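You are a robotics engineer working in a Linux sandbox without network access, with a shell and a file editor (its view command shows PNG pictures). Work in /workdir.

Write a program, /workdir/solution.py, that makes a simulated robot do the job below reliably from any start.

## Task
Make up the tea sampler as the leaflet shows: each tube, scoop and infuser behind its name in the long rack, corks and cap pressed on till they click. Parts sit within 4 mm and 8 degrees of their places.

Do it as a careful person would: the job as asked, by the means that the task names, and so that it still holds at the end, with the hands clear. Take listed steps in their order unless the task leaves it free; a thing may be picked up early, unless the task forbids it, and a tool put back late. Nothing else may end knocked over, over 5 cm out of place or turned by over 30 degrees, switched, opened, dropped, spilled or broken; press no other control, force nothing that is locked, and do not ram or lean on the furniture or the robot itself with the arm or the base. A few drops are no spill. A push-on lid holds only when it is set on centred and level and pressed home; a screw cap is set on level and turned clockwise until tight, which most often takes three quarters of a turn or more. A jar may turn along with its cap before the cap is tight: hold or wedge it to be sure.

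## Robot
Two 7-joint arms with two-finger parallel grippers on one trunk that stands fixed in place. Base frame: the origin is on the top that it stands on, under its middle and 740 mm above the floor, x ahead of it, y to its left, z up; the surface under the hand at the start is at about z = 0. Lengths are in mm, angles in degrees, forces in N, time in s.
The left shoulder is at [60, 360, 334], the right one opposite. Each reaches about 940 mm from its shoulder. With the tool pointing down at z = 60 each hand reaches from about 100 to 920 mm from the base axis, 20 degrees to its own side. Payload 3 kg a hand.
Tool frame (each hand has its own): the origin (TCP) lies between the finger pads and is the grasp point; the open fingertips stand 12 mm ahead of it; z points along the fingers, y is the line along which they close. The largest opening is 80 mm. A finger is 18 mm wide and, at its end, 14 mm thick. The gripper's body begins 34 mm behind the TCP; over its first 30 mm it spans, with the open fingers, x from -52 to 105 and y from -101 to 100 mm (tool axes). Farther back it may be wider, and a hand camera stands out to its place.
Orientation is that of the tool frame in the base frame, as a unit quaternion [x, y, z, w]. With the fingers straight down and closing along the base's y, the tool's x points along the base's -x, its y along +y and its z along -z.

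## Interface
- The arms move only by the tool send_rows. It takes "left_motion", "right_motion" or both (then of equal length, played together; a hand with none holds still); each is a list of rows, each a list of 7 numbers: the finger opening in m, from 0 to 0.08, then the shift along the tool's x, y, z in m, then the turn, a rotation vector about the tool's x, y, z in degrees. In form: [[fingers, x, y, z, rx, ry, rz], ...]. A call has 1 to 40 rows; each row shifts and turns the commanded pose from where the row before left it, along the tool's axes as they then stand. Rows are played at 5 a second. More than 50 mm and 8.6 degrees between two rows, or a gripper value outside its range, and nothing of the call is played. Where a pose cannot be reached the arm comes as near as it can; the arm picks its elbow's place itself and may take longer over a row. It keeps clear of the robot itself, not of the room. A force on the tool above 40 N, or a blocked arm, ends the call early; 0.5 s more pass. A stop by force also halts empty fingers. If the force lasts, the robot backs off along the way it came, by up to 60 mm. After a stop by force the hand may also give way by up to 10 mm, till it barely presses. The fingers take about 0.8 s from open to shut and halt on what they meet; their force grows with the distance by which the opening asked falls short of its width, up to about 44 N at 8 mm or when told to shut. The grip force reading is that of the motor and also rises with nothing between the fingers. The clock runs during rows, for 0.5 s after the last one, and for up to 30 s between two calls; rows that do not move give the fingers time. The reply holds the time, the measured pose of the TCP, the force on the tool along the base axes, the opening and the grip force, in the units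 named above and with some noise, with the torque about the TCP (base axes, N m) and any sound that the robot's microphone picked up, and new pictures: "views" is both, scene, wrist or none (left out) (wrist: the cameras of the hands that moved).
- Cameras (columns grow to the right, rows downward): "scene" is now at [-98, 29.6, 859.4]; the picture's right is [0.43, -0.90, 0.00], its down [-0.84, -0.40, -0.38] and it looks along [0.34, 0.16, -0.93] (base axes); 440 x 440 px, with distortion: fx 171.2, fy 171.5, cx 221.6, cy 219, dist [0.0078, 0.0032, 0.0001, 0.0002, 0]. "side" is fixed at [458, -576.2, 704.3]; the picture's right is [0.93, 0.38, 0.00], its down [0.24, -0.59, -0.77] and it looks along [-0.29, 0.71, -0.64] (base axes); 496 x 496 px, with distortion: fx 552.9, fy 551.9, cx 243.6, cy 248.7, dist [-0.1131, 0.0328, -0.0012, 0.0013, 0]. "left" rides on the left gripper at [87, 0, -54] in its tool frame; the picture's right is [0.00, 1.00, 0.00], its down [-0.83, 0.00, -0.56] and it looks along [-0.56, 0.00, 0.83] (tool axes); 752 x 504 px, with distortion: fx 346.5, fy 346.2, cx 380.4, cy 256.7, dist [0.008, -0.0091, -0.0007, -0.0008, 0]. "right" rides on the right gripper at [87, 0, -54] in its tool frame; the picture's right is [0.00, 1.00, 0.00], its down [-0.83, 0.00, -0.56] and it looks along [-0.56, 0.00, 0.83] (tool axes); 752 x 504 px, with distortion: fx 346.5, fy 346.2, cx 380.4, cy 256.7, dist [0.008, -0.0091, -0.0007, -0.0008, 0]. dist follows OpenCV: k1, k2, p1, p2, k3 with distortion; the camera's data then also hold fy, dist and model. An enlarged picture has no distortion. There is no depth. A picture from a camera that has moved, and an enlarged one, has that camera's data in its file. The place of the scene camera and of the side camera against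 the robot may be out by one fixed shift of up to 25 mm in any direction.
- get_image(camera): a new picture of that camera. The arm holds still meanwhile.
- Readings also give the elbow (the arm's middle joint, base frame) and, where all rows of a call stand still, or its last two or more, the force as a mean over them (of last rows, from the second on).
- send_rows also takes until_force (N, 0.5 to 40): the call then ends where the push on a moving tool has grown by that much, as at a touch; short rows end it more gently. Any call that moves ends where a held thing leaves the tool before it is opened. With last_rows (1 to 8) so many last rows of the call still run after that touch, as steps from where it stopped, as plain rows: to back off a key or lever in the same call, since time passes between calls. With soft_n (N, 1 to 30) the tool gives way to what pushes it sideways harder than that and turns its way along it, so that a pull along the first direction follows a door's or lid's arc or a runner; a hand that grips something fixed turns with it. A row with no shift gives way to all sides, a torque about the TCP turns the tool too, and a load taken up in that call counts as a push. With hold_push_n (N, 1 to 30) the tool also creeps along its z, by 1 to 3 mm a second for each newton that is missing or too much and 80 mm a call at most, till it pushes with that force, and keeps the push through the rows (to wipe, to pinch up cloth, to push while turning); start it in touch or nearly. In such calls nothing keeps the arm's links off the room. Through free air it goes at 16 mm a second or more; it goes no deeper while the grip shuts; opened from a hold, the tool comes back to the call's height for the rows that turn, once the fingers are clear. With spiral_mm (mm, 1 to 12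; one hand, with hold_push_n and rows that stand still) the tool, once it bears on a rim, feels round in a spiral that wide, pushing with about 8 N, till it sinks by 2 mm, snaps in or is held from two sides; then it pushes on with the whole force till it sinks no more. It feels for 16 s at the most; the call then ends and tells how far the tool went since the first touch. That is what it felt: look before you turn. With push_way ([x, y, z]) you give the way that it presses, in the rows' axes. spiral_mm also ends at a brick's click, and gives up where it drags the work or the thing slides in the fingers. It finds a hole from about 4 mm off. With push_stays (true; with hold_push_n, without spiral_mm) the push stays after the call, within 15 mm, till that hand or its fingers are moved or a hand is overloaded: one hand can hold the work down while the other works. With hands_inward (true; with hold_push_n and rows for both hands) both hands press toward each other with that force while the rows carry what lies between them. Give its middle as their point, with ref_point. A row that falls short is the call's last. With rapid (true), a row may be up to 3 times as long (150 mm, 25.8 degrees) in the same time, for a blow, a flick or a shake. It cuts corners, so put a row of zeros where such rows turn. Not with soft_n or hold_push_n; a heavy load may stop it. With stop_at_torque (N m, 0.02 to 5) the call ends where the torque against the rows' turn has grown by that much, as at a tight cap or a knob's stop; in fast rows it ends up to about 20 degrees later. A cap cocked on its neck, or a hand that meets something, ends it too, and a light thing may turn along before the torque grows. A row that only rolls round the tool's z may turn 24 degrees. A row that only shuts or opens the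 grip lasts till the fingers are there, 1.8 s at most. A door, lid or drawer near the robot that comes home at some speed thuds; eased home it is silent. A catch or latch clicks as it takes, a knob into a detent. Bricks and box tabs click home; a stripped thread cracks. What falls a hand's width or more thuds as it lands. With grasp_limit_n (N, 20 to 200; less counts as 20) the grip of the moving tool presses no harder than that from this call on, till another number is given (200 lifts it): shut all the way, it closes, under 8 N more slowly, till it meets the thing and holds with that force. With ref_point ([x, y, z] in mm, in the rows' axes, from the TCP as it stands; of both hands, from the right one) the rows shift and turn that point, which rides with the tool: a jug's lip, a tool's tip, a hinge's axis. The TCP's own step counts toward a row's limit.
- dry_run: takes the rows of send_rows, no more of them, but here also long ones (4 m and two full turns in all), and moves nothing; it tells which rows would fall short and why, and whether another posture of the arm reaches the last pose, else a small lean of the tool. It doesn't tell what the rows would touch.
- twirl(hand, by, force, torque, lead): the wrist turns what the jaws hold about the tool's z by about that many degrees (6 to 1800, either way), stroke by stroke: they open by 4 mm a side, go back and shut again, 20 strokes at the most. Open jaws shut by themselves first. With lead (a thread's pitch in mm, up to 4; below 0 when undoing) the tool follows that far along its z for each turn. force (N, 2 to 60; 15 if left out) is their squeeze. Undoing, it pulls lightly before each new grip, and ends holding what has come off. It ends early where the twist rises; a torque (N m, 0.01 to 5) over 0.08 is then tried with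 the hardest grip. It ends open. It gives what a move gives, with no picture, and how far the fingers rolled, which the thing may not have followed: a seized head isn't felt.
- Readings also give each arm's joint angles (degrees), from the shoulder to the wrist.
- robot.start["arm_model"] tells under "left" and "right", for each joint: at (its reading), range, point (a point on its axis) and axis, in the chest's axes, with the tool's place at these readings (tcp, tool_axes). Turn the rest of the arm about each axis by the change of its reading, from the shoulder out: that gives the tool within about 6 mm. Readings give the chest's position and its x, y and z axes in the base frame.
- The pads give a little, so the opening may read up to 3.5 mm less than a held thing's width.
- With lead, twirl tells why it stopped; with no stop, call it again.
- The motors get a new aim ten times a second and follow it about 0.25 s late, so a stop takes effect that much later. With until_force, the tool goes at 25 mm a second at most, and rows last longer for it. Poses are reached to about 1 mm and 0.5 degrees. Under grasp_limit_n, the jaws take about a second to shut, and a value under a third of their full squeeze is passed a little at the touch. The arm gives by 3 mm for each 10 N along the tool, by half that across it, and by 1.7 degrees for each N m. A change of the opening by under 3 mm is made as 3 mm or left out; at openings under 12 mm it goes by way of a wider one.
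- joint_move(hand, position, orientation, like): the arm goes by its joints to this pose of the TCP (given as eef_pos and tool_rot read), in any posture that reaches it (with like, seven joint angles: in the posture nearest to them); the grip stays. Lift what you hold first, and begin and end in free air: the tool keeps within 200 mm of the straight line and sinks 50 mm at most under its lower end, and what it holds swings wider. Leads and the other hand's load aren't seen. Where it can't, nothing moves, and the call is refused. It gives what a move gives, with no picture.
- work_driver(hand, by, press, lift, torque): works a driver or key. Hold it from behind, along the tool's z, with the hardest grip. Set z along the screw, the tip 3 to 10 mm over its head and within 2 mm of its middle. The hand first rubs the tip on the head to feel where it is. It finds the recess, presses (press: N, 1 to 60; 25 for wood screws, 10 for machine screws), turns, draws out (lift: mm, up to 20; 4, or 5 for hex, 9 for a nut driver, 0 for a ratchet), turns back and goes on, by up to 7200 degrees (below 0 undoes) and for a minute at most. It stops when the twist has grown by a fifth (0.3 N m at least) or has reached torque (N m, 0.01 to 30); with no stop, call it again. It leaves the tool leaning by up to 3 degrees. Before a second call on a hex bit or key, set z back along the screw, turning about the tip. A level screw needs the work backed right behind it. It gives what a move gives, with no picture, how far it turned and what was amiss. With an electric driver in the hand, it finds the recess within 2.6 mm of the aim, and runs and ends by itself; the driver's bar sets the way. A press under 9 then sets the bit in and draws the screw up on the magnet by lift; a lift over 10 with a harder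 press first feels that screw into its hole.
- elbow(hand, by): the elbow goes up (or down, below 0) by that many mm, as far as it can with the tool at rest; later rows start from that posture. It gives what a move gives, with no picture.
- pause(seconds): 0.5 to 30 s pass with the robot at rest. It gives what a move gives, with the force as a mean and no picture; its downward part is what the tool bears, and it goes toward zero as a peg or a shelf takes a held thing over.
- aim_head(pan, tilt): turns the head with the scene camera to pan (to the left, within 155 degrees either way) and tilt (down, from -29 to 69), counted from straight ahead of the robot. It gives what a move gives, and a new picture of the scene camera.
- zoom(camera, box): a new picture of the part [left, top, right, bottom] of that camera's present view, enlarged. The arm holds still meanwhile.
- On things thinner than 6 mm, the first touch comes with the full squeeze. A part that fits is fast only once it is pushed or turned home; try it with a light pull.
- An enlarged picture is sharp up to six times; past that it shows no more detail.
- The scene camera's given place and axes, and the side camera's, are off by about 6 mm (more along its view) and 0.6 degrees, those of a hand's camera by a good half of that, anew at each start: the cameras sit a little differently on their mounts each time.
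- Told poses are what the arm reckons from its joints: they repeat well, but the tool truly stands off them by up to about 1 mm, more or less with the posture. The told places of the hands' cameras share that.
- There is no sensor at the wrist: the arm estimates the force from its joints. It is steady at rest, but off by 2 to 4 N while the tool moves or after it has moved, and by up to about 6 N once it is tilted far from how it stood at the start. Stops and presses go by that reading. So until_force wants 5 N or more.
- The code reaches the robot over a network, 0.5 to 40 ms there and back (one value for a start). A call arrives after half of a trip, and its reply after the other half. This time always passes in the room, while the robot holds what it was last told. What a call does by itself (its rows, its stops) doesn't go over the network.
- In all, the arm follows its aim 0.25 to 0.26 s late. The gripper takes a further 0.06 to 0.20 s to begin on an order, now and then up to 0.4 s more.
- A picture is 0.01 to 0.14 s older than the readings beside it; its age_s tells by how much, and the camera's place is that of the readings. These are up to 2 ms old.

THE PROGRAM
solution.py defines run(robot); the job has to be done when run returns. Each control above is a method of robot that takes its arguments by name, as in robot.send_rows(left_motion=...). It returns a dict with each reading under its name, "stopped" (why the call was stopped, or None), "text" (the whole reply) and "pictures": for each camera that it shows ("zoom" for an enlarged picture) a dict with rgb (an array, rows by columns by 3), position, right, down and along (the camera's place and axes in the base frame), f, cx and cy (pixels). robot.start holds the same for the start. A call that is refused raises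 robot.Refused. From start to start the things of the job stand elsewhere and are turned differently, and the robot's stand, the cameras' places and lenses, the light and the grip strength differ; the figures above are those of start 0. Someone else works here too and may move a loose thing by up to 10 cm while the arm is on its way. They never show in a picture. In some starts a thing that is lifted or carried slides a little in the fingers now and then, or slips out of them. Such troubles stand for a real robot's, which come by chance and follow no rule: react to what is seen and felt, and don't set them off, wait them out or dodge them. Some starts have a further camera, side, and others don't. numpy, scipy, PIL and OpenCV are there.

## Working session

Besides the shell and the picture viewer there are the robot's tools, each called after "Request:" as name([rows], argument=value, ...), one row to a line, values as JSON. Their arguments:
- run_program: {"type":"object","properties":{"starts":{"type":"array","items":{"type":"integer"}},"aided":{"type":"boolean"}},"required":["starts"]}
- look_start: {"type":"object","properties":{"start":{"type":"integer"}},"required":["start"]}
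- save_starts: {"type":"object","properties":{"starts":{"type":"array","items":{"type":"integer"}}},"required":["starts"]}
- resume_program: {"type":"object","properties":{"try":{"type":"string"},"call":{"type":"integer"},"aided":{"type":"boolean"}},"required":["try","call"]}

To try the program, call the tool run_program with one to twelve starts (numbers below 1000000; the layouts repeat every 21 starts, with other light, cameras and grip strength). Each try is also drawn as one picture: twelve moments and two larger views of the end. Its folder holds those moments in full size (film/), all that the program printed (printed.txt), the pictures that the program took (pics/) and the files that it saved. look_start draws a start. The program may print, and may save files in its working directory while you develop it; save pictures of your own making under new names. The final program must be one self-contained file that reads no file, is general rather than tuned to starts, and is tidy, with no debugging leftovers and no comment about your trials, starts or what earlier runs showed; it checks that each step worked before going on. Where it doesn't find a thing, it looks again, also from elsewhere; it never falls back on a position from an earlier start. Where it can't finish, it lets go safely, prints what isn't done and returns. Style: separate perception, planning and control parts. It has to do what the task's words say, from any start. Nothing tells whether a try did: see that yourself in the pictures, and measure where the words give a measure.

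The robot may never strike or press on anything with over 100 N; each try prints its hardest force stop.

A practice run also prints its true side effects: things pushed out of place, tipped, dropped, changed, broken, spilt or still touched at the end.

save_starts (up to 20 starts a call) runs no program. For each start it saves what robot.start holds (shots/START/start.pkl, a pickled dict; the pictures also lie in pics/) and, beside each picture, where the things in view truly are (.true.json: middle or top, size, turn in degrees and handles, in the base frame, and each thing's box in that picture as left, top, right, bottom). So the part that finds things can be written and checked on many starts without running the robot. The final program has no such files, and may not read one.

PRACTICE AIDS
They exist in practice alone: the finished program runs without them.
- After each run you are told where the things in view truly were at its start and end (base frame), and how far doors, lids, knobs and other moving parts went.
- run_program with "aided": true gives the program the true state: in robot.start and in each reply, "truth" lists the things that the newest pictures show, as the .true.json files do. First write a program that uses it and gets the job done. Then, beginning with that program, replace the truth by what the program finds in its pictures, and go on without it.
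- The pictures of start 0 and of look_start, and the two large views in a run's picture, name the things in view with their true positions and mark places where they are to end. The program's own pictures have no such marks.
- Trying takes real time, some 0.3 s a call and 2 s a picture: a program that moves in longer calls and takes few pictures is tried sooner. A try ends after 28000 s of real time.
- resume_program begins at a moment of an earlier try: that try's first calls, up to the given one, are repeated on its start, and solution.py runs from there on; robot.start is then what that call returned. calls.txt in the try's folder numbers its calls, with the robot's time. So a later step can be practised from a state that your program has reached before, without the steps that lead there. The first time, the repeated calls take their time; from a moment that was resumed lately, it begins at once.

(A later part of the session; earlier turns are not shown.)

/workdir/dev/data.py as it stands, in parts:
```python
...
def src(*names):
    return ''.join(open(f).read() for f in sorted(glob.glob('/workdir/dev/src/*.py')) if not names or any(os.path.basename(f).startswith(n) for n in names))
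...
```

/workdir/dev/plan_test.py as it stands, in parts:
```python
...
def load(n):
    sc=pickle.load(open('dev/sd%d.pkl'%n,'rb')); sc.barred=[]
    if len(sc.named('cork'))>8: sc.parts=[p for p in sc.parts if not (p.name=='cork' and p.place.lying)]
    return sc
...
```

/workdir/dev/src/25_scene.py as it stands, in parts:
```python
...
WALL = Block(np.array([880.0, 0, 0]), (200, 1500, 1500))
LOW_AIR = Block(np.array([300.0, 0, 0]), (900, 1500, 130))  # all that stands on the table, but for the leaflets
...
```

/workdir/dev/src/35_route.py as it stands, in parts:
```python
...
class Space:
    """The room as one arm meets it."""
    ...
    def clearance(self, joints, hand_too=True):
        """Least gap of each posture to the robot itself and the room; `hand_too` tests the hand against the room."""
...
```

```bash
cd /workdir && cat dev/src/40_reach.py dev/src/45_plan.py dev/src/50_rig.py
```

```text
def vantages(space, start, target, distance, slant, yaw):
    """Postures whose camera looks at the target from about that far, `slant` off the vertical, facing about `yaw`."""
    found = []
    for swing in (0, -25, 25, -50, 50, -80, 80, -120, 120, 180):
        for further in (0, 60):
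            axes = tool_axes(yaw + swing, slant - CAMERA_SLANT)
            position = target - axes @ (CAMERA_AXES[:, 2] * (distance + further) + CAMERA_PLACE)
            options = postures(space.hand, position, axes, step=8.0)
            if len(options):
                comfort = space.comfort(options[None])
                marks = np.minimum(comfort, 0.7) - joint_distance(options, start) / 500 - abs(swing) / 100 - further / 200
                best = np.argmax(np.where(comfort > 0.3, marks, -np.inf))
                if comfort[best] > 0.3:
                    found.append((marks[best], options[best]))
    return [joints for _, joints in sorted(found, key=lambda pair: -pair[0])]


# ======================================================================== planning: carrying a part

PARK = np.array([0.0, -45, 0, 80, 0, 70, 0])  # upright, out of the other arm's way
TRAVEL_HEIGHT = 150.0  # of the lowest point of a hand and its load
LOOK_HEIGHTS = (50.0, 28.0, 10.0)  # from how far over its goal a hand may take its last look
LEANS = (0, 15, -15, 30, -30, 10, -10, 20, -20, 25, -25, 5, -5, 35, -35, 40, -40, 45, -45, 50, -50, 55, -55, 60, -60)
RIGHTING_LEANS = (60, 75, 90, -75, 50, 70, 80, 45, 55, 65, 85, 40, -70, -80, -90, 100, -100, 110, -110)
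TIP_HOLDS = ((0, 0), (4, 3), (8, -3))  # mm back and up: a stopper in a tight spot is taken with the very fingertips
GOOD = 0.5  # a mark that needs no bettering


class Hold:
    """How a hand holds a part that it takes at `place`.

    The lean counts from the vertical or, if the hand is `righting` a part that lies, from the part's axis.
    """

    def __init__(self, hand, kind, place, lean, righting=False, tip=(0, 0)):
        self.hand, self.kind, self.lean, self.righting, self.tip = hand, kind, lean, righting, tip
        self.key = hand, lean, righting, tip
        self.askew = place.lying and not righting
        self.opening = 2 * kind.radius + 11 + 8 * self.askew
        self.fingers = np.concatenate(finger_parts(self.opening))
        self.up = tool_axes(0, lean)[2]
        self.grip = 0.6 * kind.height if self.askew else kind.grip - 12 - (finger_parts(0)[0] @ self.up).min()
        upward = self.axes(place, self.turns(place).flat[0])[2]
        lowest = (place.foot + self.grip * place.axes[:, 2])[2] + (self.fingers @ upward).min()
        self.shift = max(3.5 - lowest, 0) * upward  # of the TCP off the part's axis, to keep the fingers off the table
        self.shift += np.array([-tip[0] * np.sign(lean), 0, tip[1]]) @ tool_axes(0, lean)

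    def turns(self, place):
        """The turns against the part with which the hand may stand at this place, in groups of near ones."""
        if place.lying and self.righting:
            return np.array([[180.0 * (self.lean < 0)]])
        return np.arange(-180.0, 180, 15)[:, None] + [0, 3, -3, 6, -6]

    def axes(self, place, turn):
        return (place.axes if self.righting else turn_z(place.yaw)) @ tool_axes(turn, self.lean)

    def tcp(self, place, axes):
        return place.foot + self.grip * place.axes[:, 2] + axes @ self.shift

    def pose(self, place, turn):
        axes = self.axes(place, turn)
        return self.tcp(place, axes), axes

    def fits(self, width):
        """Whether shut fingers this far apart have the part as they should."""
        slack = 8.0 if self.askew else 2.0
        return -slack - 3 < width - 2 * self.kind.radius < slack

    def skew(self, turn):
        """How far the part's foot stands off along the tool's y: a pad on its cut-away side holds the scoop aslant."""
        return 4.5 * np.sin(np.radians(turn)) ** 3 * (self.kind is KINDS["scoop"])

    def body(self, tcp, axes):
        """The held part as a block, with the tool at this pose."""
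        middle = (self.kind.height / 2 - self.grip) * self.up - self.shift
        return Block(tcp + axes @ middle, (3, 3, self.kind.height / 2 - self.kind.radius + 5),
                     axes @ tool_axes(0, self.lean).T, self.kind.radius - 2)

    def load(self):
        kind = self.kind
        centres = (np.linspace(kind.radius, kind.height - kind.radius, 4) - self.grip)[:, None] * self.up - self.shift
        return Load(np.c_[centres, np.full(4, kind.radius)], self.up, 20.0 if kind is TUBE else 180.0)


@dataclass
class Stance:
    """How a hand stands at a place, and the posture over it where its travel ends."""
    turn: float
    hover: np.ndarray
    look: float  # from this height it takes its last look and comes straight down
    sight: float  # how much that look shows
    mark: float


@dataclass
class Carry:
    """One hand's way to take a part to `target`."""
    hold: Hold
    target: Place
    pick: Stance
    put: Stance
    merit: float

    @property
    def mark(self):
        return min(self.pick.mark, self.put.mark)


class Planner:
    """Plans how one part gets from where it is to another place, the arms being at `joints`."""

    def __init__(self, scene, part, joints):
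        self.scene, self.part, self.joints = scene, part, joints
        self.solids, self.screens = scene.solids(part), scene.screens(part)
        self.known = {}

    def room(self, hold, tcp, axes):
        """For each of these poses 1 if the hand has ample room there, 0 or less if it has none."""
        near = [block for block in self.solids + ROBOT_BLOCKS if block.distance(tcp[0] + 40 * UP) < 160]
        fingers, body = (points @ axes.swapaxes(1, 2) + tcp[:, None] for points in (hold.fingers, HAND_BODY))
        close = [block for block in near if block.distance(tcp[0]) < 80] + [TOP]
        balls = ZONE_BALLS[:, :3] @ axes.swapaxes(1, 2) + tcp[:, None]
        marks = [np.ones(len(tcp)), (least_distance(fingers, close) - 1.5) / 3.5,
                 (least_distance(body, near + [TOP, self.scene.ground]) - 2.5) / 4.5,
                 *(((zone.distance(balls) - ZONE_BALLS[:, 3]).min(1) + 4) / 14 for zone in ZONES[hold.hand])]
        marks += [(norm(turn_of(axes @ its_axes.T)) + norm((tcp - its_tcp)[:, :2]) - 10) / 30
                  for hand, its_tcp, its_axes in self.scene.barred if hand == hold.hand]
        return np.min(marks, 0)

    def sight(self, hold, place, tcp, axes, loaded, look):
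        """How much the camera sees, from `look` mm higher, of what the hand is making for."""
        kind, screens = self.part.kind, self.screens
        eye = tcp + look * UP + axes @ CAMERA_PLACE
        if loaded and not place.hole:
            return 1.0
        if loaded:
            host = self.scene.at(place.hole) if kind.plug else None
            screens = self.scene.screens(host or self.part) + [hold.body(tcp + look * UP, axes)]
            kind, place = (host.kind, host.place) if host else (None, place)
        if kind is TUBE and norm((eye - place.foot)[:2]) < 35:
            return 0.0
        outline = (kind.outline((eye - place.foot) @ place.axes) if kind
                   else Outline.circle(place.depth * UP, HOLES[place.hole][1]))
        if not outline.lighter.any():
            return 0.0
        points = outline.placed(place.foot, place.axes).points[::2]
        local = (points - eye) @ axes @ CAMERA_AXES
        screens = [block for block in screens if block.distance((eye + points[0]) / 2) < 150]
        return np.mean((np.abs(local[:, :2]) < [1.0, 0.66] * local[:, 2:]).all(1) & in_sight(eye, points, screens + [TOP]))

    def stances(self, hold, place, loaded):
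        """The usable stances at this place, for taking the part or, if `loaded`, for bringing it."""
        key = hold.key, place, loaded
            self.known[key] = [stance for turns in hold.turns(place) for stance in self.stances_near(hold, place, loaded, turns)]

    def stances_near(self, hold, place, loaded, turns):
        """The stances with the roomiest of these turns."""
        all_axes = np.array([hold.axes(place, turn) for turn in turns])
        tcps = hold.tcp(place, all_axes)
        rooms = self.room(hold, tcps[:1], all_axes[:1])
        if rooms[0] < -3 or not len(postures(hold.hand, tcps[0], all_axes[0])):
            return []
        if rooms[0] < 1:
            rooms = self.room(hold, tcps, all_axes)
        turn, tcp, axes, room = (values[rooms.argmax()] for values in (turns, tcps, all_axes, rooms))
        space = Space(hold.hand, PARK, self.solids)
        low = postures(hold.hand, tcp, axes) if room > 0 else []
        comfort = space.comfort(low[None], hand_too=False) if len(low) else np.zeros(0)
        low = [low[i] for i in np.argsort(-comfort)[:24] if comfort[i] > 0]
        if not low:
            return []
        looks = np.array(LOOK_HEIGHTS) + place.depth if loaded else np.array(LOOK_HEIGHTS[:1])
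        for look in looks:
            sight = self.sight(hold, place, tcp, axes, loaded, look)
            if sight > 0.4:
                break
        near = follow(hold.hand, low, tcp + look * UP, axes, step=40.0)
        marks = np.minimum(space.comfort(np.concatenate([[low], near]), hand_too=False), min(room, 0.2 + 0.8 * sight))
        found = []
        for top, top_axes, leeway in self.ways_up(hold, tcp + look * UP, axes):
            path = follow(hold.hand, near[-1], top, top_axes, step=40.0)
            risen = np.minimum(space.comfort(path, hand_too=False), np.minimum(marks, leeway))
            found += [Stance(turn, hover, look, sight, mark) for hover, mark in zip(path[-1], risen) if mark > 0]
            if risen.max() >= min(marks.max(), GOOD):
                break
        return found

    def ways_up(self, hold, tcp, axes):
        """Hover poses over this pose, each with a mark for the way there: straight up, or leaning off the near shoulder."""
        balls = hold.load().balls
        away = at_height(tcp - WRIST_TO_TCP * axes[:, 2] - SHOULDER * [1, -np.sign(tcp[1]), 1], 0)
        for tilt in (0, 9, 18, 27)[:3 if hold.kind is TUBE else 4]:
            turn = tilt * np.cross(UP, away / norm(away))
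            upward = (turn_by(turn) @ axes)[2]
            lowest = tcp[2] + min((np.r_[HAND_BODY, hold.fingers] @ upward).min(), (balls[:, :3] @ upward - balls[:, 3]).min())
            shares = np.array([0.15, 0.3, 0.5, 0.75, 1.0])
            tcps = tcp + max(TRAVEL_HEIGHT - lowest, 0) * shares[:, None] * UP
            all_axes = turn_by(shares[:, None] * turn) @ axes
            leeway = 1.0
            if tilt:
                carried = least_distance(balls[:, :3] @ all_axes.swapaxes(1, 2) + tcps[:, None], self.solids + ROBOT_BLOCKS)
                leeway = min(self.room(hold, tcps, all_axes).min(), (carried.min() - hold.kind.radius - 3) / 5, 0.6)
            if leeway > 0:
                yield tcps[-1], all_axes[-1], leeway

    def carry(self, hold, origin, target, floor):
        """The best carry with this hold and a mark over `floor`, or None."""
        ends = {(origin, False): [], (target, True): []}
        for end in sorted(ends, key=lambda end: (hold.key, *end) not in self.known):
            ends[end] = [stance for stance in self.stances(hold, *end) if stance.mark > floor]
            if not ends[end]:
                return None
        picks, puts = ends.values()
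        (mark_a, turn_a, hover_a), (mark_b, turn_b, hover_b) = (
            [np.array([getattr(stance, name) for stance in stances]) for name in ("mark", "turn", "hover")]
            for stances in (picks, puts))
        merit = (np.minimum(np.minimum(mark_a[:, None], mark_b), 0.7) + 0.1 * (mark_a[:, None] + mark_b)
                 - joint_distance(hover_a[:, None], hover_b) / 1500 - abs(hold.lean) / 300 - hold.tip[0] / 60
                 - joint_distance(hover_a, self.joints[hold.hand])[:, None] / 2000)
        if self.part.name == "scoop" or hold.askew:
            merit[np.abs(turn_a[:, None] - turn_b) > 3] = -np.inf
        a, b = np.unravel_index(merit.argmax(), merit.shape)
        return Carry(hold, target, picks[a], puts[b], merit[a, b]) if np.isfinite(merit[a, b]) else None

    def direct(self, origin, target, floor=0.0):
        """The best carry by either hand with a mark over `floor`, or None."""
        best = None
        for holds in self.holds(origin, origin.lying and not target.lying, not target.hole):
            for carry in filter(None, (self.carry(hold, origin, target, floor) for hold in holds)):
                if not best or carry.merit > best.merit:
                    best = carry
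            if best and best.mark >= GOOD:
                break
        return best

    def holds(self, place, righting, tips_too):
        """Pairs of holds, one for each hand, the plainest first."""
        for tip in TIP_HOLDS if tips_too and self.part.kind.plug and not place.lying else TIP_HOLDS[:1]:
            for lean in RIGHTING_LEANS if righting else LEANS:
                yield [Hold(hand, self.part.kind, place, lean, righting, tip) for hand in HANDS]

    def ease(self):
        """The mark, up to GOOD, of the best way to take the part where it is."""
        best = 0.0
        for holds in self.holds(self.part.place, False, True):
            best = max([best] + [stance.mark for hold in holds for stance in self.stances(hold, self.part.place, False)])
            if best >= GOOD:
                return GOOD
        return best

    def stopovers(self, target):
        """Places where the part can be set down to be taken anew, those that both hands reach best first."""
        scene, part = self.scene, self.part
        if part.kind is TUBE:
            places = [scene.seat(hole) for hole in TEAS if hole != target.hole and not scene.at(hole)]
            return sorted(places, key=lambda place: abs(place.foot[1]))[:4]
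        if part.kind.plug:
            spots = free_spots(scene, self.solids)[:3]
            if part.place.lying:
                return [Place(spot + part.kind.radius * UP - 15 * turn_z(yaw)[:, 0], yaw, lying=True)
                        for spot in spots for yaw in (0, 90, 180, 270)]
            return [Place(spot) for spot in spots]
        return [replace(part.place, yaw=part.place.yaw + turn) for turn in range(30, 360, 30)]

    def plan(self, target):
        """The carry that takes the part to the target or, if that is much easier, to a stopover; or None."""
        best = self.direct(self.part.place, target)
        to_beat = best.mark + 0.15 if best else 0.0
        for stopover in self.stopovers(target):
            if to_beat >= GOOD:
                break
            second = self.direct(stopover, target, to_beat)
            first = second and self.direct(self.part.place, stopover, to_beat)
            if first:
                best, to_beat = first, min(first.mark, second.mark) + 0.1
        return best


def free_spots(scene, solids):
    """Spots on the bare table before the robot, well apart, those with most room around them first."""
    grid = grid_of(np.array([[180.0, -260], [480, 260]]), 10.0)
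    spots = np.concatenate([grid, np.full(grid.shape[:2] + (1,), 30.0)], -1)
    room = np.min([block.distance(spots) for block in solids if block is not TOP] + [scene.ground.distance(spots) + 15], 0)
    score = np.where(room > 40, np.minimum(room, 110) - np.abs(grid[..., 1]) / 10, 0)
    return [at_height(grid[cell], 0) for cell in peaks(score, grid, 0, 50)]


def candidates(scene, name, hole):
    """The parts of this name that may go to the hole; of corks first the one that leaves all with short ways."""
    parts = [part for part in scene.named(name) if not (part.kind.plug and part.place.hole)]
    if len(parts) < 2:
        return parts
    holes = [tea for tea in TEAS if not scene.at(tea, stopper=True)]
    cost = np.array([[norm(part.middle - scene.seat(other).foot) ** 2 for other in holes] for part in parts])
    allotted = {parts[i]: holes[j] for i, j in zip(*linear_sum_assignment(cost))}
    return sorted(parts, key=lambda part: (allotted.get(part) != hole, norm(part.middle - scene.seat(hole).foot)))


def early_carry(scene, stopper, joints):
    """The carry that brings a stopper into the open, if the filled rack would make it harder to take; else None."""
    filled = copy.copy(scene)
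    filled.parts = [Part(part.name, scene.seat(part.name)) if part.kind is TUBE or (stopper.name == "cap" and not part.kind.plug)
                    else part for part in scene.parts]
    late = Planner(filled, stopper, joints).ease()
    if late >= GOOD:
        return None
    planner = Planner(scene, stopper, joints)
    return next(filter(None, (planner.direct(stopper.place, place, late + 0.05) for place in planner.stopovers(None))), None)


# ======================================================================== control

class Setback(Exception):
    """A step did not work out; the job looks again and tries anew."""


class Rethink(Setback):
    """A plan turned out not to fit, with nothing disturbed; the job plans anew."""


class Rig:
    """The robot's controls in terms of poses in the base frame, with its latest readings."""

    def __init__(self, robot):
        self.robot, self.reading = robot, robot.start
        self.aim = {hand: self.pose(hand) for hand in HANDS}  # the commanded pose, from which rows go on
        self.opening = {hand: min(self.width(hand), 80.0) for hand in HANDS}
        self.mount = {hand: np.zeros(6) for hand in HANDS}
        self.fault = None  # why the last rows did not get to their end
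        self.clicked = False  # set when a click is heard

    def pose(self, hand):
        return (np.array(self.reading[f"{hand}_eef_pos"], float),
                Rotation.from_quat(self.reading[f"{hand}_tool_rot"]).as_matrix())

    def joints(self, hand):
        return np.array(self.reading[f"{hand}_joint angles"], float)

    def force(self, hand):
        return np.array(self.reading.get(f"{hand}_mean force", self.reading[f"{hand}_ft_force"]), float)

    def width(self, hand):
        return self.reading[f"{hand}_width"]

    def rows(self, hand, position, axes, step, most=40):
        """The rows of a straight move from the commanded pose."""
        start, start_axes = self.aim[hand]
        turn = turn_of(start_axes.T @ axes)
        count = min(int(max(norm(position - start) / step, norm(turn) / 7)) + 1, most)
        shifts = [(position - start) @ start_axes @ turn_by(turn * i / count) / 1000 for i in range(count)]
        return [[self.opening[hand] / 1000, *(np.r_[shift, turn] / count).tolist()] for shift in shifts]

    def reaches(self, hand, position, axes):
        """Whether the robot would make this straight move in full."""
        return "fall short" not in self.robot.dry_run(**{f"{hand}_motion": self.rows(hand, position, axes, 10.0)})["text"]

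    def line(self, hand, position=None, axes=None, opening=None, step=40.0, rest=0, **options):
        """Moves the TCP straight to a pose, `step` mm a row, and rests for some rows. False if it didn't get there."""
        start, start_axes = self.aim[hand]
        position, axes = start if position is None else position, start_axes if axes is None else axes
        if opening is not None:
            self.opening[hand] = opening
        motion = self.rows(hand, position, axes, step, 40 - rest) + [[self.opening[hand] / 1000] + [0.0] * 6] * rest
        self.reading = self.robot.send_rows(**{f"{hand}_motion": motion}, **options)
        self.clicked |= any(sound in str(self.reading.get("heard")) for sound in ("snap", "click"))
        self.fault = self.reading["stopped"] or ("out of reach" if "out of reach" in self.reading["text"] else None)
        if not self.fault:
            self.aim[hand] = position, axes
        elif "row's line" in self.fault:
            share = (self.pose(hand)[0] - start) @ (position - start) / max(norm(position - start) ** 2, 1e-6)
            self.aim[hand] = start + share * (position - start), start_axes @ turn_by(share * turn_of(start_axes.T @ axes))
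        else:
            self.aim[hand] = self.pose(hand)
        return not self.fault

    def look(self, hand, position=None, **options):
        """The hand camera's view, taken at rest after a straight move to `position`, if one is given."""
        if not self.line(hand, position, rest=1, views="wrist", **options):
            raise Setback(self.fault)
        return View(self.reading["pictures"][hand], self.pose(hand)[0], self.width(hand), self.mount[hand])

    def swing(self, hand, joints):
        """Goes to a posture by a joint move. False if the robot refused it or chose another posture."""
        position, axes = tool_pose(hand, joints)
        try:
            self.reading = self.robot.joint_move(hand=hand, position=position.tolist(), like=joints.tolist(),
                                                 orientation=Rotation.from_matrix(axes).as_quat().tolist())
        except self.robot.Refused:
            return False
        if self.reading["stopped"]:
            self.aim[hand] = self.pose(hand)
            raise Setback(self.reading["stopped"])
        self.aim[hand] = position, axes
        return np.abs(self.joints(hand) - joints).max() < 20
```

```bash
cd /workdir && cat dev/src/60_skills.py dev/src/70_job.py; cat dev/log.py dev/build.sh dev/sub.py
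```

```text
TOUCH = 7.0  # N: a guarded move ends at this push
SEEN, GLIMPSED = 0.45, 0.35  # shares of an outline that tell where a thing is, and that it is there
# Where a hole is felt for, one after the other: along and across the jaws.
FEEL = sorted((np.array([1.7 * (i + j % 2 / 2), 1.6 * j]) for i in range(-4, 5) for j in range(-3, 4)),
              key=lambda offset: norm(offset * [1, 1.2]))[:35]


class Worker:
    """Moves the arms about the scene, and takes and sets parts."""

    def __init__(self, rig, scene):
        self.rig, self.scene = rig, scene
        self.rng = np.random.default_rng(0)
        self.held = None  # the part in a hand, how it is held, and the stance in which it was taken
        self.way_back = None  # for a hand that is down among the things: the hand, a clear height, and its hover

    # ------------------------------------------------------------ travelling and looking

    def space(self, hand, load=None):
        return Space(hand, self.rig.joints(other_hand(hand)), self.scene.airspace(), load)

    def travel(self, hand, goals, load=None):
        """Goes to the first of these postures to which a way is found."""
        for attempt, goal in enumerate((goals * 5)[:5]):
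            path = self.space(hand, load).route(self.rig.joints(hand), goal, self.rng, attempt >= 2, 25.0 - 3 * attempt)
            note("route", hand, path and len(path))
            if path and all(self.rig.swing(hand, joints) for joints in path):
                return
        raise Setback(f"no way found for the {hand} arm")

    def park(self, hand):
        if np.abs(self.rig.joints(hand) - PARK).max() > 15:
            self.travel(hand, [PARK])

    def look_at(self, hand, target, distance, slant, yaw):
        """A list of the view of this target, empty if the hand gets to no such vantage."""
        self.park(other_hand(hand))
        goals = vantages(self.space(hand), self.rig.joints(hand), target, distance, slant, yaw)
        if not goals:
            return []
        self.travel(hand, goals)
        return [self.rig.look(hand, opening=80.0)]

    def sight_part(self, part, view, reach, screens):
        """How much of the part's outline shows near its place in this view. Corrects the place if that is enough."""
        place, support = locate([view], part.kind, part.place, screens, reach)
        note("see", part.name, (place.foot - part.place.foot).round(1), round(support, 2))
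        if support > SEEN:
            part.place = replace(place, foot=at_height(place.foot, part.place.foot[2]))
        return support

    def sight_target(self, part, target, view, screens):
        """The target as this view shows it, and how much of its outline shows."""
        scene, host = self.scene, self.scene.at(target.hole)
        if part.kind.plug:
            support = self.sight_part(host, view, 5.0, screens + scene.screens(host))
            return replace(target, foot=at_height(host.place.foot, target.foot[2])), support
        pose, support = locate_rack([view], scene, target.hole, screens + scene.screens(part))
        before = scene.seat(target.hole).foot
        if support > SEEN:
            scene.move_rack(pose)
        note("rack", (scene.seat(target.hole).foot - before).round(1), round(support, 2))
        return scene.seat(target.hole), support

    def shows_from_elsewhere(self, part):
        hand = HANDS[int(part.middle[1] < 0)]
        return any(self.sight_part(part, view, 3.5, self.scene.screens(part)) > SEEN
                   for yaw in (0, 70, -70) for view in self.look_at(hand, part.middle, 280, 22, yaw))

    # ------------------------------------------------------------ going down and up

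    def move(self, hand, position=None, axes=None, **options):
        if not self.rig.line(hand, position, axes, **options):
            raise Setback(self.rig.fault)

    def check_reach(self, hand, tcp, axes):
        if not self.rig.reaches(hand, tcp, axes):
            self.scene.barred.append((hand, tcp, axes))
            raise Rethink("out of reach")

    def draw_near(self, hand, stance, tcp, axes):
        """From the stance's hover to where the hand takes its last look over this pose."""
        self.check_reach(hand, tcp + stance.look * UP, axes)
        self.way_back = hand, tcp[2] + stance.look, stance.hover
        self.move(hand, tcp + stance.look * UP, axes, step=20.0)

    def lift(self):
        """Straight up to where the hand took its last look."""
        hand, height, _ = self.way_back
        tcp = self.rig.aim[hand][0]
        self.move(hand, at_height(tcp, max(tcp[2], height)), step=15.0)

    def return_to_hover(self):
        (hand, _, hover), self.way_back = self.way_back, None
        self.move(hand, *tool_pose(hand, hover), step=25.0)

    # ------------------------------------------------------------ taking

    def holding(self):
        return bool(self.held) and self.rig.width(self.held[1].hand) > 8

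    def check_hold(self):
        if not self.holding():
            raise Setback("the part has slipped out")

    def check_lie(self, stopper, views, screens):
        """Takes note if a stopper stands or lies otherwise than was thought."""
        before = locate(views, stopper.kind, stopper.place, screens, 2.0)[1]
        if before < 0.7:
            place, support = settle_stopper(views, stopper.kind, stopper.middle, screens)
            note("lie", round(before, 2), round(support, 2), place)
            if support > max(before + 0.1, 0.6):
                stopper.place = place
                raise Rethink(f"the {stopper.name} lies otherwise")

    def approach(self, part, hold, stance):
        """Brings the open hand close over the part, and corrects the part's place by what the camera sees."""
        rig, hand, screens = self.rig, hold.hand, self.scene.screens(part)
        self.travel(hand, [stance.hover])
        views = [rig.look(hand, opening=hold.opening)]
        first = self.sight_part(part, views[0], 6.0, screens)
        self.draw_near(hand, stance, *hold.pose(part.place, stance.turn))
        views.append(rig.look(hand))
        last = self.sight_part(part, views[1], 3.5, screens)
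        if stance.sight > 0.4:
            if part.kind.plug:
                self.check_lie(part, views, screens)
            if last < SEEN if part.kind.plug else max(first, last) < GLIMPSED:
                self.scene.barred.append((hand, *hold.pose(part.place, stance.turn)))
                raise Setback(f"the {part.name} is not where it was")

    def take(self, part, hold, stance):
        rig, hand = self.rig, hold.hand
        self.approach(part, hold, stance)
        tcp, axes = hold.pose(part.place, stance.turn)
        self.move(hand, tcp + 32 * UP, axes, step=12.0)
        self.check_reach(hand, tcp, axes)
        self.move(hand, tcp, step=5.0, until_force=TOUCH)
        self.move(hand, opening=0.0, rest=1)
        note("grip", rig.width(hand), (rig.pose(hand)[0] - tcp).round(1), rig.force(hand), rig.reading[f"{hand}_finger_force"])
        if not hold.fits(rig.width(hand)):
            self.move(hand, opening=hold.opening, rest=3)
            raise Setback(f"the fingers missed the {part.name}")
        self.held = part, hold, stance
        self.lift()
        self.return_to_hover()
        self.check_hold()

    # ------------------------------------------------------------ setting

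    def bring(self, part, hold, stance, target):
        """Carries the held part over the target and lines it up. Gives the target as it was seen."""
        rig, hand, supports = self.rig, hold.hand, []
        self.travel(hand, [stance.hover], hold.load())
        self.check_hold()
        for last in (False, True):
            tcp, axes = hold.pose(target, stance.turn)
            if last:
                self.draw_near(hand, stance, tcp, axes)
                self.check_reach(hand, tcp, axes)
            if target.hole and (last or norm(rig.pose(hand)[0] - tcp - stance.look * UP) > 20):
                view = rig.look(hand)
                target, support = self.sight_target(part, target, view, [hold.body(view.tcp, view.tool_axes)])
                supports.append(support)
        self.check_hold()
        if supports and max(supports) < GLIMPSED and stance.sight > 0.4:
            self.scene.barred.append((hand, tcp, axes))
            raise Setback(f"the place for the {part.name} is not where it was")
        return target

    def feel_in(self, hand, depth, tcp, axes):
        """Lowers the held part till it is well under a rim `depth` over its goal, feeling about for the hole."""
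        rig = self.rig
        aside = np.array([np.cross(axes[:, 1], UP), axes[:, 1]])
        above = min(rig.pose(hand)[0][2] - tcp[2], depth + 16)
        for offset in FEEL:
            spot = tcp + offset @ aside
            self.move(hand, spot + above * UP, axes, step=12.0)
            rig.line(hand, spot + 0.5 * UP, step=3.0, until_force=TOUCH)
            self.check_hold()
            height = rig.pose(hand)[0][2] - tcp[2]
            note("feel", tuple(offset.round(1).tolist()), (rig.pose(hand)[0] - tcp).round(1), rig.force(hand))
            if height < 0.6 * depth or not depth:
                return spot
            above = max(height, depth) + 6
            self.move(hand, spot + above * UP)
        raise Setback("the part doesn't go in")

    def press(self, hand, home, limit):
        """Pushes straight down on the spot `home`, ever harder up to `limit` N, till a click is heard."""
        rig, aim = self.rig, home - 3 * UP
        while not rig.clicked and aim[2] > home[2] - 30:
            aim = aim - 1.5 * UP
            free = rig.line(hand, aim, step=2.0, rest=1)
            off = rig.pose(hand)[0] - home
            note("press", round(home[2] - aim[2]), off.round(1), rig.force(hand), rig.reading.get("heard"))
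            if not free or rig.force(hand)[2] > limit or off[2] < -4:
                break
            aim = aim - 0.7 * at_height(off, 0)  # the arm gives sideways too
        self.move(hand, at_height(home, rig.pose(hand)[0][2]))

    def press_from_above(self, hand, stopper):
        """Presses a stopper that sits loosely in its place with the shut fingertips."""
        tcp, axes = self.rig.aim[hand]
        tip = finger_parts(0)[0] * [1, 0, 1] @ axes.T
        home = stopper.place.foot + stopper.kind.height * UP - tip[tip[:, 2] < tip[:, 2].min() + 1].mean(0)
        self.move(hand, at_height(tcp, home[2] + 16), step=12.0)
        self.move(hand, home + 16 * UP, opening=0.0, rest=5)
        self.rig.line(hand, home, step=2.0, until_force=TOUCH)
        self.press(hand, at_height(home, self.rig.pose(hand)[0][2]), 34.0)

    def set_down(self, part, hold, stance, target):
        rig, hand = self.rig, hold.hand
        target = self.bring(part, hold, stance, target)
        tcp, axes = hold.pose(target, stance.turn)
        rig.clicked, to_press = False, bool(part.kind.plug and target.hole)
        tcp = self.feel_in(hand, target.depth, tcp - hold.skew(stance.turn) * axes[:, 1], axes)
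        if to_press:
            self.press(hand, tcp, 25.0)
        self.move(hand, opening=hold.opening, rest=2)
        part.place, self.held = target, None
        for _ in range(2):
            if to_press and not rig.clicked:
                self.press_from_above(hand, part)
        part.loose = to_press and not rig.clicked
        self.lift()
        there = (to_press and rig.clicked) or self.sight_part(part, rig.look(hand), 3.5, self.scene.screens(part)) > SEEN
        self.return_to_hover()
        if not there and not self.shows_from_elsewhere(part):
            self.scene.parts.remove(part)
            raise Setback(f"the {part.name} is not where it was put")

    def carry(self, part, carry):
        self.park(other_hand(carry.hold.hand))
        self.take(part, carry.hold, carry.pick)
        self.set_down(part, carry.hold, carry.put, carry.target)

    # ------------------------------------------------------------ after a setback

    def clear_hands(self):
        """The hand goes back up, and what it still holds goes back to where it came from."""
        if self.way_back:
            self.lift()
            self.return_to_hover()
        if self.holding():
            part, hold, stance = self.held
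            self.set_down(part, hold, stance, part.place)
        self.held = None

    def let_go(self):
        """Lowers what a hand still holds till it rests on something, opens the fingers and lifts the hand."""
        if self.holding():
            rig, hand = self.rig, self.held[1].hand
            tcp = rig.pose(hand)[0]
            rig.line(hand, at_height(tcp, 15.0), step=6.0, until_force=TOUCH)
            rig.line(hand, opening=self.held[1].opening, rest=3)
            rig.line(hand, tcp, step=15.0)
        self.held = None

    def withdraw(self):
        """Empties the hands, come what may, and takes the arms out of the way."""
        with suppress(Setback):
            self.clear_hands()
        self.let_go()
        with suppress(Setback):
            self.clear_hands()
            for hand in HANDS:
                self.park(hand)


# ======================================================================== the job

STEPS = ([(tea, tea) for tea in TEAS] + [("cork", tea) for tea in TEAS]
         + [("scoop", "scoop"), ("infuser", "infuser"), ("cap", "infuser")])  # which part goes to which hole
SURVEY = {"left": (600, 350, 100), "right": (-400, -180, 40)}  # where across the table each hand looks
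SURVEY_ANGLES = ((6, 0), (28, 75), (28, -75), (25, 0))  # slant and yaw of the camera, survey after survey
RACK_ANGLES = (((30, 90), (10, 0), (30, -90)), ((25, 45), (25, -45), (20, 135)), ((35, 0), (15, -90), (15, 90)))


class Job:
    def __init__(self, robot):
        self.rig, self.scene = Rig(robot), Scene()
        self.worker = Worker(self.rig, self.scene)

    def joints(self):
        return {hand: self.rig.joints(hand) for hand in HANDS}

    # ------------------------------------------------------------ finding things

    def survey(self, slant, yaw):
        """Each hand's views of the table."""
        return {hand: [view for y in places for view in self.worker.look_at(hand, np.array([300.0, y, 0]), 500, slant, yaw)]
                for hand, places in SURVEY.items()}

    def calibrate_hand(self, hand, wide, pose):
        """Finds how this hand's camera sits. Gives the rack's pose and the close views of it."""
        close = []
        for angles in RACK_ANGLES:
            close += [view for angle in angles for view in self.worker.look_at(hand, at_height(pose, RACK_TOP), 280, *angle)]
            fit = calibrate(close + wide[1:], pose)
            note("calibrated", fit.values[:9].round(2).tolist(), round(fit.support, 2))
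            if fit.support > 0.6:
                self.rig.mount[hand] = fit.values[:6]
                for view in wide:
                    view.set_mount(self.rig.mount[hand])
                return fit.values[6:9], close
        raise Setback(f"the {hand} camera gives no clear view of the rack")

    def find_everything(self):
        """Looks over the table, and again from elsewhere, till the rack and all parts are found."""
        scene, wide = self.scene, {hand: [] for hand in HANDS}
        for angles in SURVEY_ANGLES:
            wide = {hand: wide[hand] + more for hand, more in self.survey(*angles).items()}
            views = wide["left"] + wide["right"]
            if scene.rack is None:
                pose, close = find_rack(views), []
                if pose is None:
                    continue
                for hand in reversed(HANDS):
                    pose, own = self.calibrate_hand(hand, wide[hand], pose)
                    close += own
                scene.rack = right_way_round(close, pose)
            scene.ground = Ground(views)
            scene.leaflets = find_leaflets(scene.ground)
            read_stands(views, scene)
            read_stoppers(views, scene)
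            note("parts", len(scene.parts))
            if not scene.missing():
                return
        if set(scene.missing()) - {"cork", "cap"}:  # a stopper may still come to light when the stands are empty
            raise Setback("not found: " + ", ".join(["the rack"] if scene.rack is None else scene.missing()))

    def find_stoppers_again(self):
        """Looks over the table anew, as stoppers may have dropped or been moved."""
        views = []
        for angles in SURVEY_ANGLES:
            views += sum(self.survey(*angles).values(), [])
            read_stoppers(views, self.scene)
            note("again", len(self.scene.parts), [(p.middle.round().tolist(), p.place.lying) for p in self.scene.parts if p.kind.plug and not p.place.hole])
            if not {"cork", "cap"} & set(self.scene.missing()):
                return

    # ------------------------------------------------------------ the steps

    def make_room(self):
        """Brings those stoppers into the open that the filled rack would hem in."""
        for stopper in [part for part in self.scene.parts if part.kind.plug]:
            carry = early_carry(self.scene, stopper, self.joints())
            if carry:
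                note("EARLY", stopper.name, stopper.place.foot.round(), carry.hold.key, carry.pick.turn, round(carry.mark, 2), round(carry.pick.sight, 2))
                self.worker.carry(stopper, carry)

    def filled(self, name, hole):
        part = self.scene.at(hole, stopper=bool(KINDS[name].plug))
        return part if part and part.name == name else None

    def deliver(self, name, hole):
        """Brings a part of this name to the hole, by way of a stopover where that is needed."""
        for _ in range(3):
            if self.filled(name, hole):
                return
            target = self.scene.seat(hole, name if KINDS[name].plug else None)
            plans = ((part, Planner(self.scene, part, self.joints()).plan(target)) for part in candidates(self.scene, name, hole))
            part, carry = next((plan for plan in plans if plan[1]), (None, None))
            if not carry:
                raise Setback(f"no {name} found that can be brought to its place")
            note("CARRY", part.name, part.place.foot.round(), "to", carry.target.hole, carry.hold.key, carry.pick.turn, carry.put.turn, round(carry.mark, 2), round(carry.pick.sight, 2), round(carry.put.sight, 2))
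            self.worker.carry(part, carry)
        if not self.filled(name, hole):
            raise Rethink(f"the {name} got no further than a stopover")

    def persist(self, action, *arguments):
        """Carries out an action. After a setback it clears the hands, looks again and tries anew, a few times."""
        patience, in_doubt = 6.0, False
        while True:
            try:
                self.worker.clear_hands()
                if in_doubt and self.scene.ground:
                    self.find_stoppers_again()
                in_doubt = False
                return action(*arguments)
            except Setback as setback:
                note("SETBACK", arguments, setback); print("SETBACK", *arguments, round(self.rig.reading["time_s"]), str(setback)[:50])
                in_doubt |= not isinstance(setback, Rethink)
                patience -= 0.4 if isinstance(setback, Rethink) else 1.0
                if patience <= 0:
                    raise

    def run(self):
        for hand in HANDS:
            x, y, _ = self.rig.pose(hand)[0]
            self.rig.line(hand, np.array([min(x, 500), y, 380]))
        try:
            self.persist(self.find_everything)
            self.persist(self.make_room)
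            for step in STEPS:
                self.persist(self.deliver, *step)
        except Setback as setback:
            print("Stopped:", setback)
        self.worker.withdraw()
        self.report()

    def report(self):
        left = [f"{name} to the {hole} hole" for name, hole in STEPS if not self.filled(name, hole)]
        left += [f"no click from the {part.name} on the {part.place.hole}" for part in self.scene.parts if part.loose]
        print("Not done: " + "; ".join(left) if left else "The tea sampler is made up.")


def run(robot):
    Job(robot).run()


# ---- development logging
import pickle as _pk, time as _tm, os as _os
class _Spy:
    def __init__(s, robot):
        s._r = robot; s.Refused = robot.Refused; s.start = robot.start; s.log = []
        s._keep('start', {}, robot.start)
    def _keep(s, name, k, r):
        d = {a: b for a, b in r.items() if a != 'pictures'}
        d['pics'] = {c: {a: b for a, b in p.items() if a != 'rgb'} for c, p in r.get('pictures', {}).items()}
        s.log.append((name, k, d, getattr(s, 'tag', None)))
    def __getattr__(s, name):
        if name.startswith('_') or name == 'tag': raise AttributeError(name)
        f = getattr(s._r, name)
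        def call(**k):
            try: r = f(**k)
            except s.Refused as e:
                note('REFUSED', name, e); s.log.append((name, k, {'refused': str(e), 'pics': {}}, None)); raise
            s._keep(name, k, r)
            if r.get('stopped') and 'as was asked' not in r['stopped']: note('STOPPED', name, r['stopped'][:120])
            if r.get('heard') and r['heard'] != 'snap': note('HEARD', r['heard'])
            if 'out of reach' in r['text'] or 'fall short' in r['text']: note('SHORT', [l[:200] for l in r['text'].split('\n') if 'short' in l])
            if name == 'joint_move' and np.abs(np.array(r[k['hand'] + '_joint angles']) - k['like']).max() > 15: note('POSTURE', np.round(k['like']), np.round(r[k['hand'] + '_joint angles']))
            return r
        return call
_notes = []; _spy = []
def note(*a):
    _notes.append('%d %s' % (len(_spy[0].log) - 1, ' '.join(str(x) for x in a))); open('notes.txt', 'a').write(_notes[-1] + '\n')
_run = run
def run(robot):
    np.set_printoptions(suppress=True, linewidth=200); spy = _Spy(robot); _spy[:] = [spy]; t = _tm.time(); c = _tm.process_time()
    try: _run(spy)
    finally:
        _pk.dump(spy.log, open('log.pkl', 'wb')); note('real', round(_tm.time() - t), 'cpu', round(_tm.process_time() - c))
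#!/bin/bash
cd /workdir && cat dev/src/*.py dev/log.py > solution.py && python3 -m pyflakes solution.py 2>/dev/null; python3 -c "import ast;ast.parse(open('/workdir/solution.py').read())"
def sub(p,a,b,n=1):
    s=open('/workdir/dev/src/'+p).read(); assert s.count(a)==n,(p,a,s.count(a)); open('/workdir/dev/src/'+p,'w').write(s.replace(a,b))
```

```bash
cd /workdir && ls runs | tail -14; grep -n "route\|SETBACK\|CARRY\|again" runs/018_start62/notes.txt | tail -70 | cut -c1-170; cat dev/data.py | head -70
```

```text
017_start57
017_start61
018_start43
018_start47
018_start50
018_start56
018_start58
018_start59
018_start60
018_start62
018_start63
018_start72
018_start73
018_start74
185:433 route right 1
189:444 route right 2
200:468 CARRY cork [ 104. -109.    0.] to rosehip ('left', 0, False, (0, 0)) 105.0 -51.0 0.97 1.0 1.0
201:468 route right 2
202:470 route left 3
206:483 route left 1
213:498 CARRY cork [ -18. -131.    0.] to cinnamon ('left', -15, False, (0, 0)) -147.0 -120.0 0.51 1.0 1.0
214:498 route left None
215:498 route left None
216:498 route left None
217:498 route left None
218:498 route left None
219:498 SETBACK ('cork', 'cinnamon') no way found for the left arm
220:498 route left 3
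221:502 route left 1
222:504 route left 1
223:506 route left 1
224:507 route right 1
225:509 route right 1
226:511 route right 1
227:513 again 18 [([182.0, -144.0, 13.0], False)]
228:513 route right 2
229:515 route left 2
230:518 route left 1
231:520 route left 1
232:522 route left 2
233:524 route right 2
234:527 route right 1
235:529 route right 1
236:531 again 19 [([182.0, -144.0, 13.0], False), ([-18.0, -131.0, 14.0], False)]
237:531 CARRY cork [ -18. -131.    0.] to cinnamon ('left', -15, False, (0, 0)) -147.0 -120.0 0.51 1.0 1.0
238:531 route right 1
239:532 route left None
240:532 route left 6
245:548 route left None
246:548 route left None
247:548 route left None
248:548 route left None
249:548 route left None
250:548 SETBACK ('cork', 'cinnamon') no way found for the left arm
251:548 route left 1
254:558 route left None
255:558 route left None
256:558 route left None
257:558 route left None
258:558 route left None
259:558 SETBACK ('cork', 'cinnamon') no way found for the left arm
260:558 route left None
261:558 route left None
262:558 route left None
263:558 route left None
264:558 route left None
265:558 SETBACK ('cork', 'cinnamon') no way found for the left arm
266:558 route left None
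267:558 route left None
268:558 route left None
269:558 route left None
270:558 route left None
271:558 SETBACK ('cork', 'cinnamon') no way found for the left arm
272:558 route left None
273:558 route left None
274:558 route left None
275:558 route left None
276:558 route left None
277:558 SETBACK ('cork', 'cinnamon') no way found for the left arm
278:558 route left None
279:558 route left None
280:558 route left None
281:558 route left None
282:558 route left None
import pickle, glob, os, json, cv2, numpy as np
def shots(run):
    """yield (index, tag, camera, picture dict, last readings)"""
    log=pickle.load(open(run+'/log.pkl','rb'))
    files=sorted(glob.glob(run+'/pics/*.png')); byn={}
    metas=[(f,json.load(open(f[:-4]+'.json'))) for f in files]
    last=None; k=0; out=[]
    for i,(n,a,r,t) in enumerate(log):
        if 'left_eef_pos' in r: last=r
        for cam,p in r['pics'].items():
            for j,(f,m) in enumerate(metas):
                if f.endswith('_'+cam+'.png') and np.allclose(m['position'],p['position']) and m.get('age_s')==p.get('age_s') and m['f']==p['f'] and m['cx']==p['cx']:
                    metas.pop(j); pic=dict(p); pic['file']=f
                    out.append((i,t,a.get('camera',cam),pic,last)); break
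    return out
def withrgb(p):
    p=dict(p); p['rgb']=cv2.imread(p['file'])[:,:,::-1].copy(); return p
def truth(run):
    log=pickle.load(open(run+'/log.pkl','rb')); return log[0][2].get('truth')
def src(*names):
    return ''.join(open(f).read() for f in sorted(glob.glob('/workdir/dev/src/*.py')) if not names or any(os.path.basename(f).startswith(n) for n in names))
def views(G,run,hand,tags=None,mount=np.zeros(6)):
    out=[]
    for i,t,c,p,r in shots(run):
        if c==hand and (tags is None or t in tags):
            v=G['View'](withrgb(p),np.array(r[c+'_eef_pos']),r[c+'_width'],mount); v.index=i; v.tag=t; v.file=p['file']; v.r=r; out.append(v)
    return out
def draw(view,outlines,centre=None,half=60,size=400,gain=1.0):
    uv=[view.project(o.points if hasattr(o,'points') else o) for o in outlines]
    c=np.concatenate(uv).mean(0) if centre is None else view.project(centre)
    s=size/(2*half); M=np.array([[s,0,size/2-s*c[0]],[0,s,size/2-s*c[1]]])
    im=cv2.warpAffine(np.clip(view.rgb*gain,0,255).astype(np.uint8)[:,:,::-1].copy(),M,(size,size),flags=cv2.INTER_CUBIC)
    for k,U in enumerate(uv):
        for u in U: cv2.circle(im,tuple(np.round(((u-c)*s+size/2)*4).astype(int).tolist()),5,[(0,255,0),(255,0,255),(255,255,0)][k%3],-1,cv2.LINE_AA,2)
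    return im
def survey(G,n,tags=('survey',)):
    M=pickle.load(open('/workdir/dev/m13.pkl','rb'))[n]; run='/workdir/runs/%s_start%d'%('013' if n<33 else '014',n)
    return [v for h in ('left','right') for v in views(G,run,h,tags,M[h])],truth(run),M['pose']
def mounts(run):
    import re
    t=open(run+'/notes.txt').read(); m=re.findall(r'calibrated \[([^\]]*)\]',t); return {h:np.array(x.replace(',',' ').split(),float)[:6] for h,x in zip(('right','left'),m)}
def view_at(G,run,*calls):
    M=mounts(run); out={}
    for i,t,c,p,r in shots(run):
        if i in calls and c in M:
            v=G['View'](withrgb(p),np.array(r[c+'_eef_pos']),r[c+'_width'],M[c]); v.index=i; v.r=r; v.hand=c; out[i]=v
    return [out[i] for i in calls]
```

```bash
cd /workdir && sed -n 238,256p runs/018_start62/notes.txt | cut -c1-220; cat > dev/an34.py <<'E'
import sys,pickle; sys.path.insert(0,'dev')
from data import *
exec(src()); note=lambda *a:None
np.set_printoptions(suppress=True,linewidth=200,precision=0)
log=pickle.load(open('runs/018_start62/log.pkl','rb'))
for i in range(531,len(log)):
    n,k,r,t=log[i]
    if 'left_eef_pos' in r:
        q=np.array(r['left_joint angles']); o=np.array(r['right_joint angles'])
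        sp=Space('left',o,[LOW_AIR,WALL])
        sp0=Space('left',o,[])
        print(i,n,np.array(r['left_eef_pos']),q,'clr',sp.clearance(q),sp0.clearance(q),r['left_width'],r['stopped'])
E
python3 dev/an34.py
```

```text
531 route right 1
532 route left None
532 route left 6
537 POSTURE [ 13. -78.  62.  95.  46.  92. -78.] [ 21. -60.  72.  97.  27.  81. -67.]
539 see cork [-0.1 -0.5  0.1] 0.97
542 see cork [ 0.3 -0.3  0.2] 0.91
546 grip 25.8 [-0.3 -0.5  0.8] [0.9  0.01 0.6 ] 32.1
548 route left None
548 route left None
548 route left None
548 route left None
548 route left None
548 SETBACK ('cork', 'cinnamon') no way found for the left arm
548 route left 1
554 feel (0.0, 0.0) [-0.4 -0.2  0.7] [-1.7 -1.7  1.2]
557 see cork [0.2 0.4 0.4] 0.86
558 route left None
558 route left None
558 route left None
531 send_rows [ 271.  359. 1009.] [  0. -45.   0.  80.  -0.  70.   0.] clr [71.] [71.] 80.0 None
532 joint_move [ 271.  359. 1009.] [  0. -45.   0.  80.  -0.  70.   0.] clr [71.] [71.] 80.0 None
533 joint_move [ 136.  237. 1015.] [  7. -53.   9.  77.   6.  77. -16.] clr [58.] [58.] 80.0 None
534 joint_move [-31. 155. 982.] [ 13. -61.  18.  74.  13.  84. -33.] clr [45.] [45.] 80.0 None
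535 joint_move [-208.  120.  906.] [ 20. -69.  27.  70.  18.  91. -49.] clr [41.] [41.] 80.0 None
536 joint_move [-370.  134.  790.] [ 26. -76.  36.  67.  25.  98. -66.] clr [37.] [37.] 80.0 None
537 joint_move [-237. -134.  496.] [ 21. -60.  72.  97.  27.  81. -67.] clr [37.] [37.] 80.0 None
538 joint_move [ -18. -130.  176.] [  1. -75.  90. 124.  62.  82. -88.] clr [24.] [24.] 80.0 None
539 send_rows [ -18. -130.  177.] [  1. -75.  90. 124.  62.  82. -88.] clr [23.] [23.] 37.5 None
541 send_rows [ -17. -131.   76.] [ -2. -80. 102. 124.  72.  75. -87.] clr [-68.] [23.] 37.5 None
542 send_rows [ -18. -131.   76.] [ -2. -80. 102. 124.  72.  75. -87.] clr [-67.] [23.] 37.5 None
543 send_rows [ -18. -132.   58.] [ -3. -80. 104. 123.  73.  73. -87.] clr [-85.] [17.] 37.5 None
545 send_rows [ -18. -132.   27.] [ -4. -82. 107. 122.  76.  72. -87.] clr [-117.] [14.] 37.5 None
546 send_rows [ -18. -132.   27.] [ -4. -82. 107. 122.  76.  71. -87.] clr [-117.] [14.] 25.8 None
547 send_rows [ -18. -131.   77.] [ -2. -80. 102. 124.  72.  75. -87.] clr [-67.] [23.] 25.8 None
548 send_rows [ -19. -131.  177.] [  1. -75.  90. 124.  62.  82. -87.] clr [23.] [23.] 25.8 None
549 joint_move [ -18. -131.  177.] [  1. -75.  90. 124.  62.  82. -87.] clr [23.] [23.] 25.8 None
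551 send_rows [ -17. -132.   76.] [ -2. -80. 102. 124.  72.  75. -87.] clr [-69.] [22.] 25.8 None
553 send_rows [ -18. -132.   42.] [ -4. -81. 106. 123.  75.  72. -87.] clr [-102.] [13.] 25.8 None
554 send_rows [ -18. -132.   27.] [ -4. -82. 107. 122.  76.  71. -87.] clr [-117.] [13.] 25.8 None
555 send_rows [ -18. -132.   27.] [ -4. -82. 107. 122.  76.  71. -87.] clr [-117.] [13.] 37.7 None
556 send_rows [ -18. -131.   76.] [ -2. -80. 102. 124.  72.  75. -87.] clr [-67.] [22.] 37.7 None
557 send_rows [ -18. -132.   76.] [ -2. -80. 102. 124.  72.  75. -87.] clr [-68.] [22.] 37.7 None
558 send_rows [ -18. -130.  177.] [  1. -75.  90. 124.  62.  82. -88.] clr [23.] [23.] 37.7 None
```

```bash
cd /workdir && cat dev/an31.py; cat dev/an32.py; grep -h REFUSED runs/01[5-8]*/notes.txt | cut -c1-330 | sort | uniq -c | sort -rn | head -20
```

```text
import sys,re; sys.path.insert(0,'dev')
from data import *
exec(src()); np.set_printoptions(precision=0,suppress=True,linewidth=200)
rows=[]
for run in sorted(glob.glob('runs/01[789]_start*')+glob.glob('runs/02*_start*')):
    if not os.path.exists(run+'/log.pkl'): continue
    log=pickle.load(open(run+'/log.pkl','rb')); last=None
    for c,(name,k,r,t) in enumerate(log):
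        if name=='joint_move':
            h=k['hand']; a=np.array(last[h+'_joint angles']); b=np.array(k['like']); line=np.linspace(a,b,25); F=link_frames(h,line); tcp=F[:,7,:3,3]
            sp=Space(h,np.array(last[other_hand(h)+'_joint angles']),[]); cl=sp.clearance(line)
            d=tcp[-1]-tcp[0]; t_=np.clip((tcp-tcp[0])@d/(d@d+1e-9),0,1); dev=norm(tcp-tcp[0]-t_[:,None]*d).max()
            C=ball_centres(F); i,j=SELF_PAIRS; G=(norm(C[:,i]-C[:,j])-BALLS[i,4]-BALLS[j,4]).min(0); m=G.argmin()
            f=(cl.min(),dev,min(tcp[0,2],tcp[-1,2])-tcp[:,2].min(),joint_margin(a),joint_margin(b),G.min(),BALL_LINK[i[m]],BALL_LINK[j[m]],last[h+'_width'])
            rows.append(('refused' in r,)+f)
            if 'refused' in r: print(run[5:],c,h[0],a,b,'clr,dev,sink,ma,mb,self,l,l,w',np.array(f))
        if 'left_eef_pos' in r: last=r
R=np.array(rows,float); print(len(R)); 
for j,n in enumerate('clr dev sink ma mb self'.split()): print(n,np.percentile(R[R[:,0]==0,j+1],[0,1,5,50,95,99,100]))
import sys,re; sys.path.insert(0,'dev')
from data import *
exec(src()); np.set_printoptions(precision=0,suppress=True,linewidth=200)
rows=[]
for run in sorted(glob.glob('runs/01[6789]_start*')+glob.glob('runs/02*_start*')):
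    if not os.path.exists(run+'/log.pkl'): continue
    log=pickle.load(open(run+'/log.pkl','rb')); last=None
    for c,(name,k,r,t) in enumerate(log):
        if name=='joint_move':
            h=k['hand']; a=np.array(last[h+'_joint angles']); b=np.array(k['like'])
            rows.append((run[5:8]+run[14:],c,h,a,b,None if 'refused' in r else np.array(r[h+'_joint angles']),last[h+'_width']))
        if 'left_eef_pos' in r: last=r
pickle.dump(rows,open('/tmp/jm.pkl','wb'))
X=[r for r in rows if r[3][1]*r[4][1]<0]; print(len(X))
for r in X:
    if abs(r[3][2])>55 or abs(r[4][2])>55:
        F=link_frames(r[2],np.array([r[3],r[4]])); print(r[0],r[1],r[2][0],r[3][:3],r[4][:3],'REF' if r[5] is None else (r[5]-r[4])[:3],'elbow',F[0,3,:3,3],F[1,3,:3,3],'tcp',F[1,7,:3,3],round(r[6]))
      1 331 REFUSED joint_move it found no way there; nothing moved
      1 330 REFUSED joint_move it found no way there; nothing moved
      1 329 REFUSED joint_move it found no way there; nothing moved
      1 234 REFUSED joint_move it found no way there; nothing moved
      1 233 REFUSED joint_move it found no way there; nothing moved
      1 232 REFUSED joint_move it found no way there; nothing moved
      1 231 REFUSED joint_move it found no way there; nothing moved
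      1 230 REFUSED joint_move it found no way there; nothing moved
      1 221 REFUSED joint_move it found no way there; nothing moved
      1 2 REFUSED joint_move it found no way there; nothing moved
```

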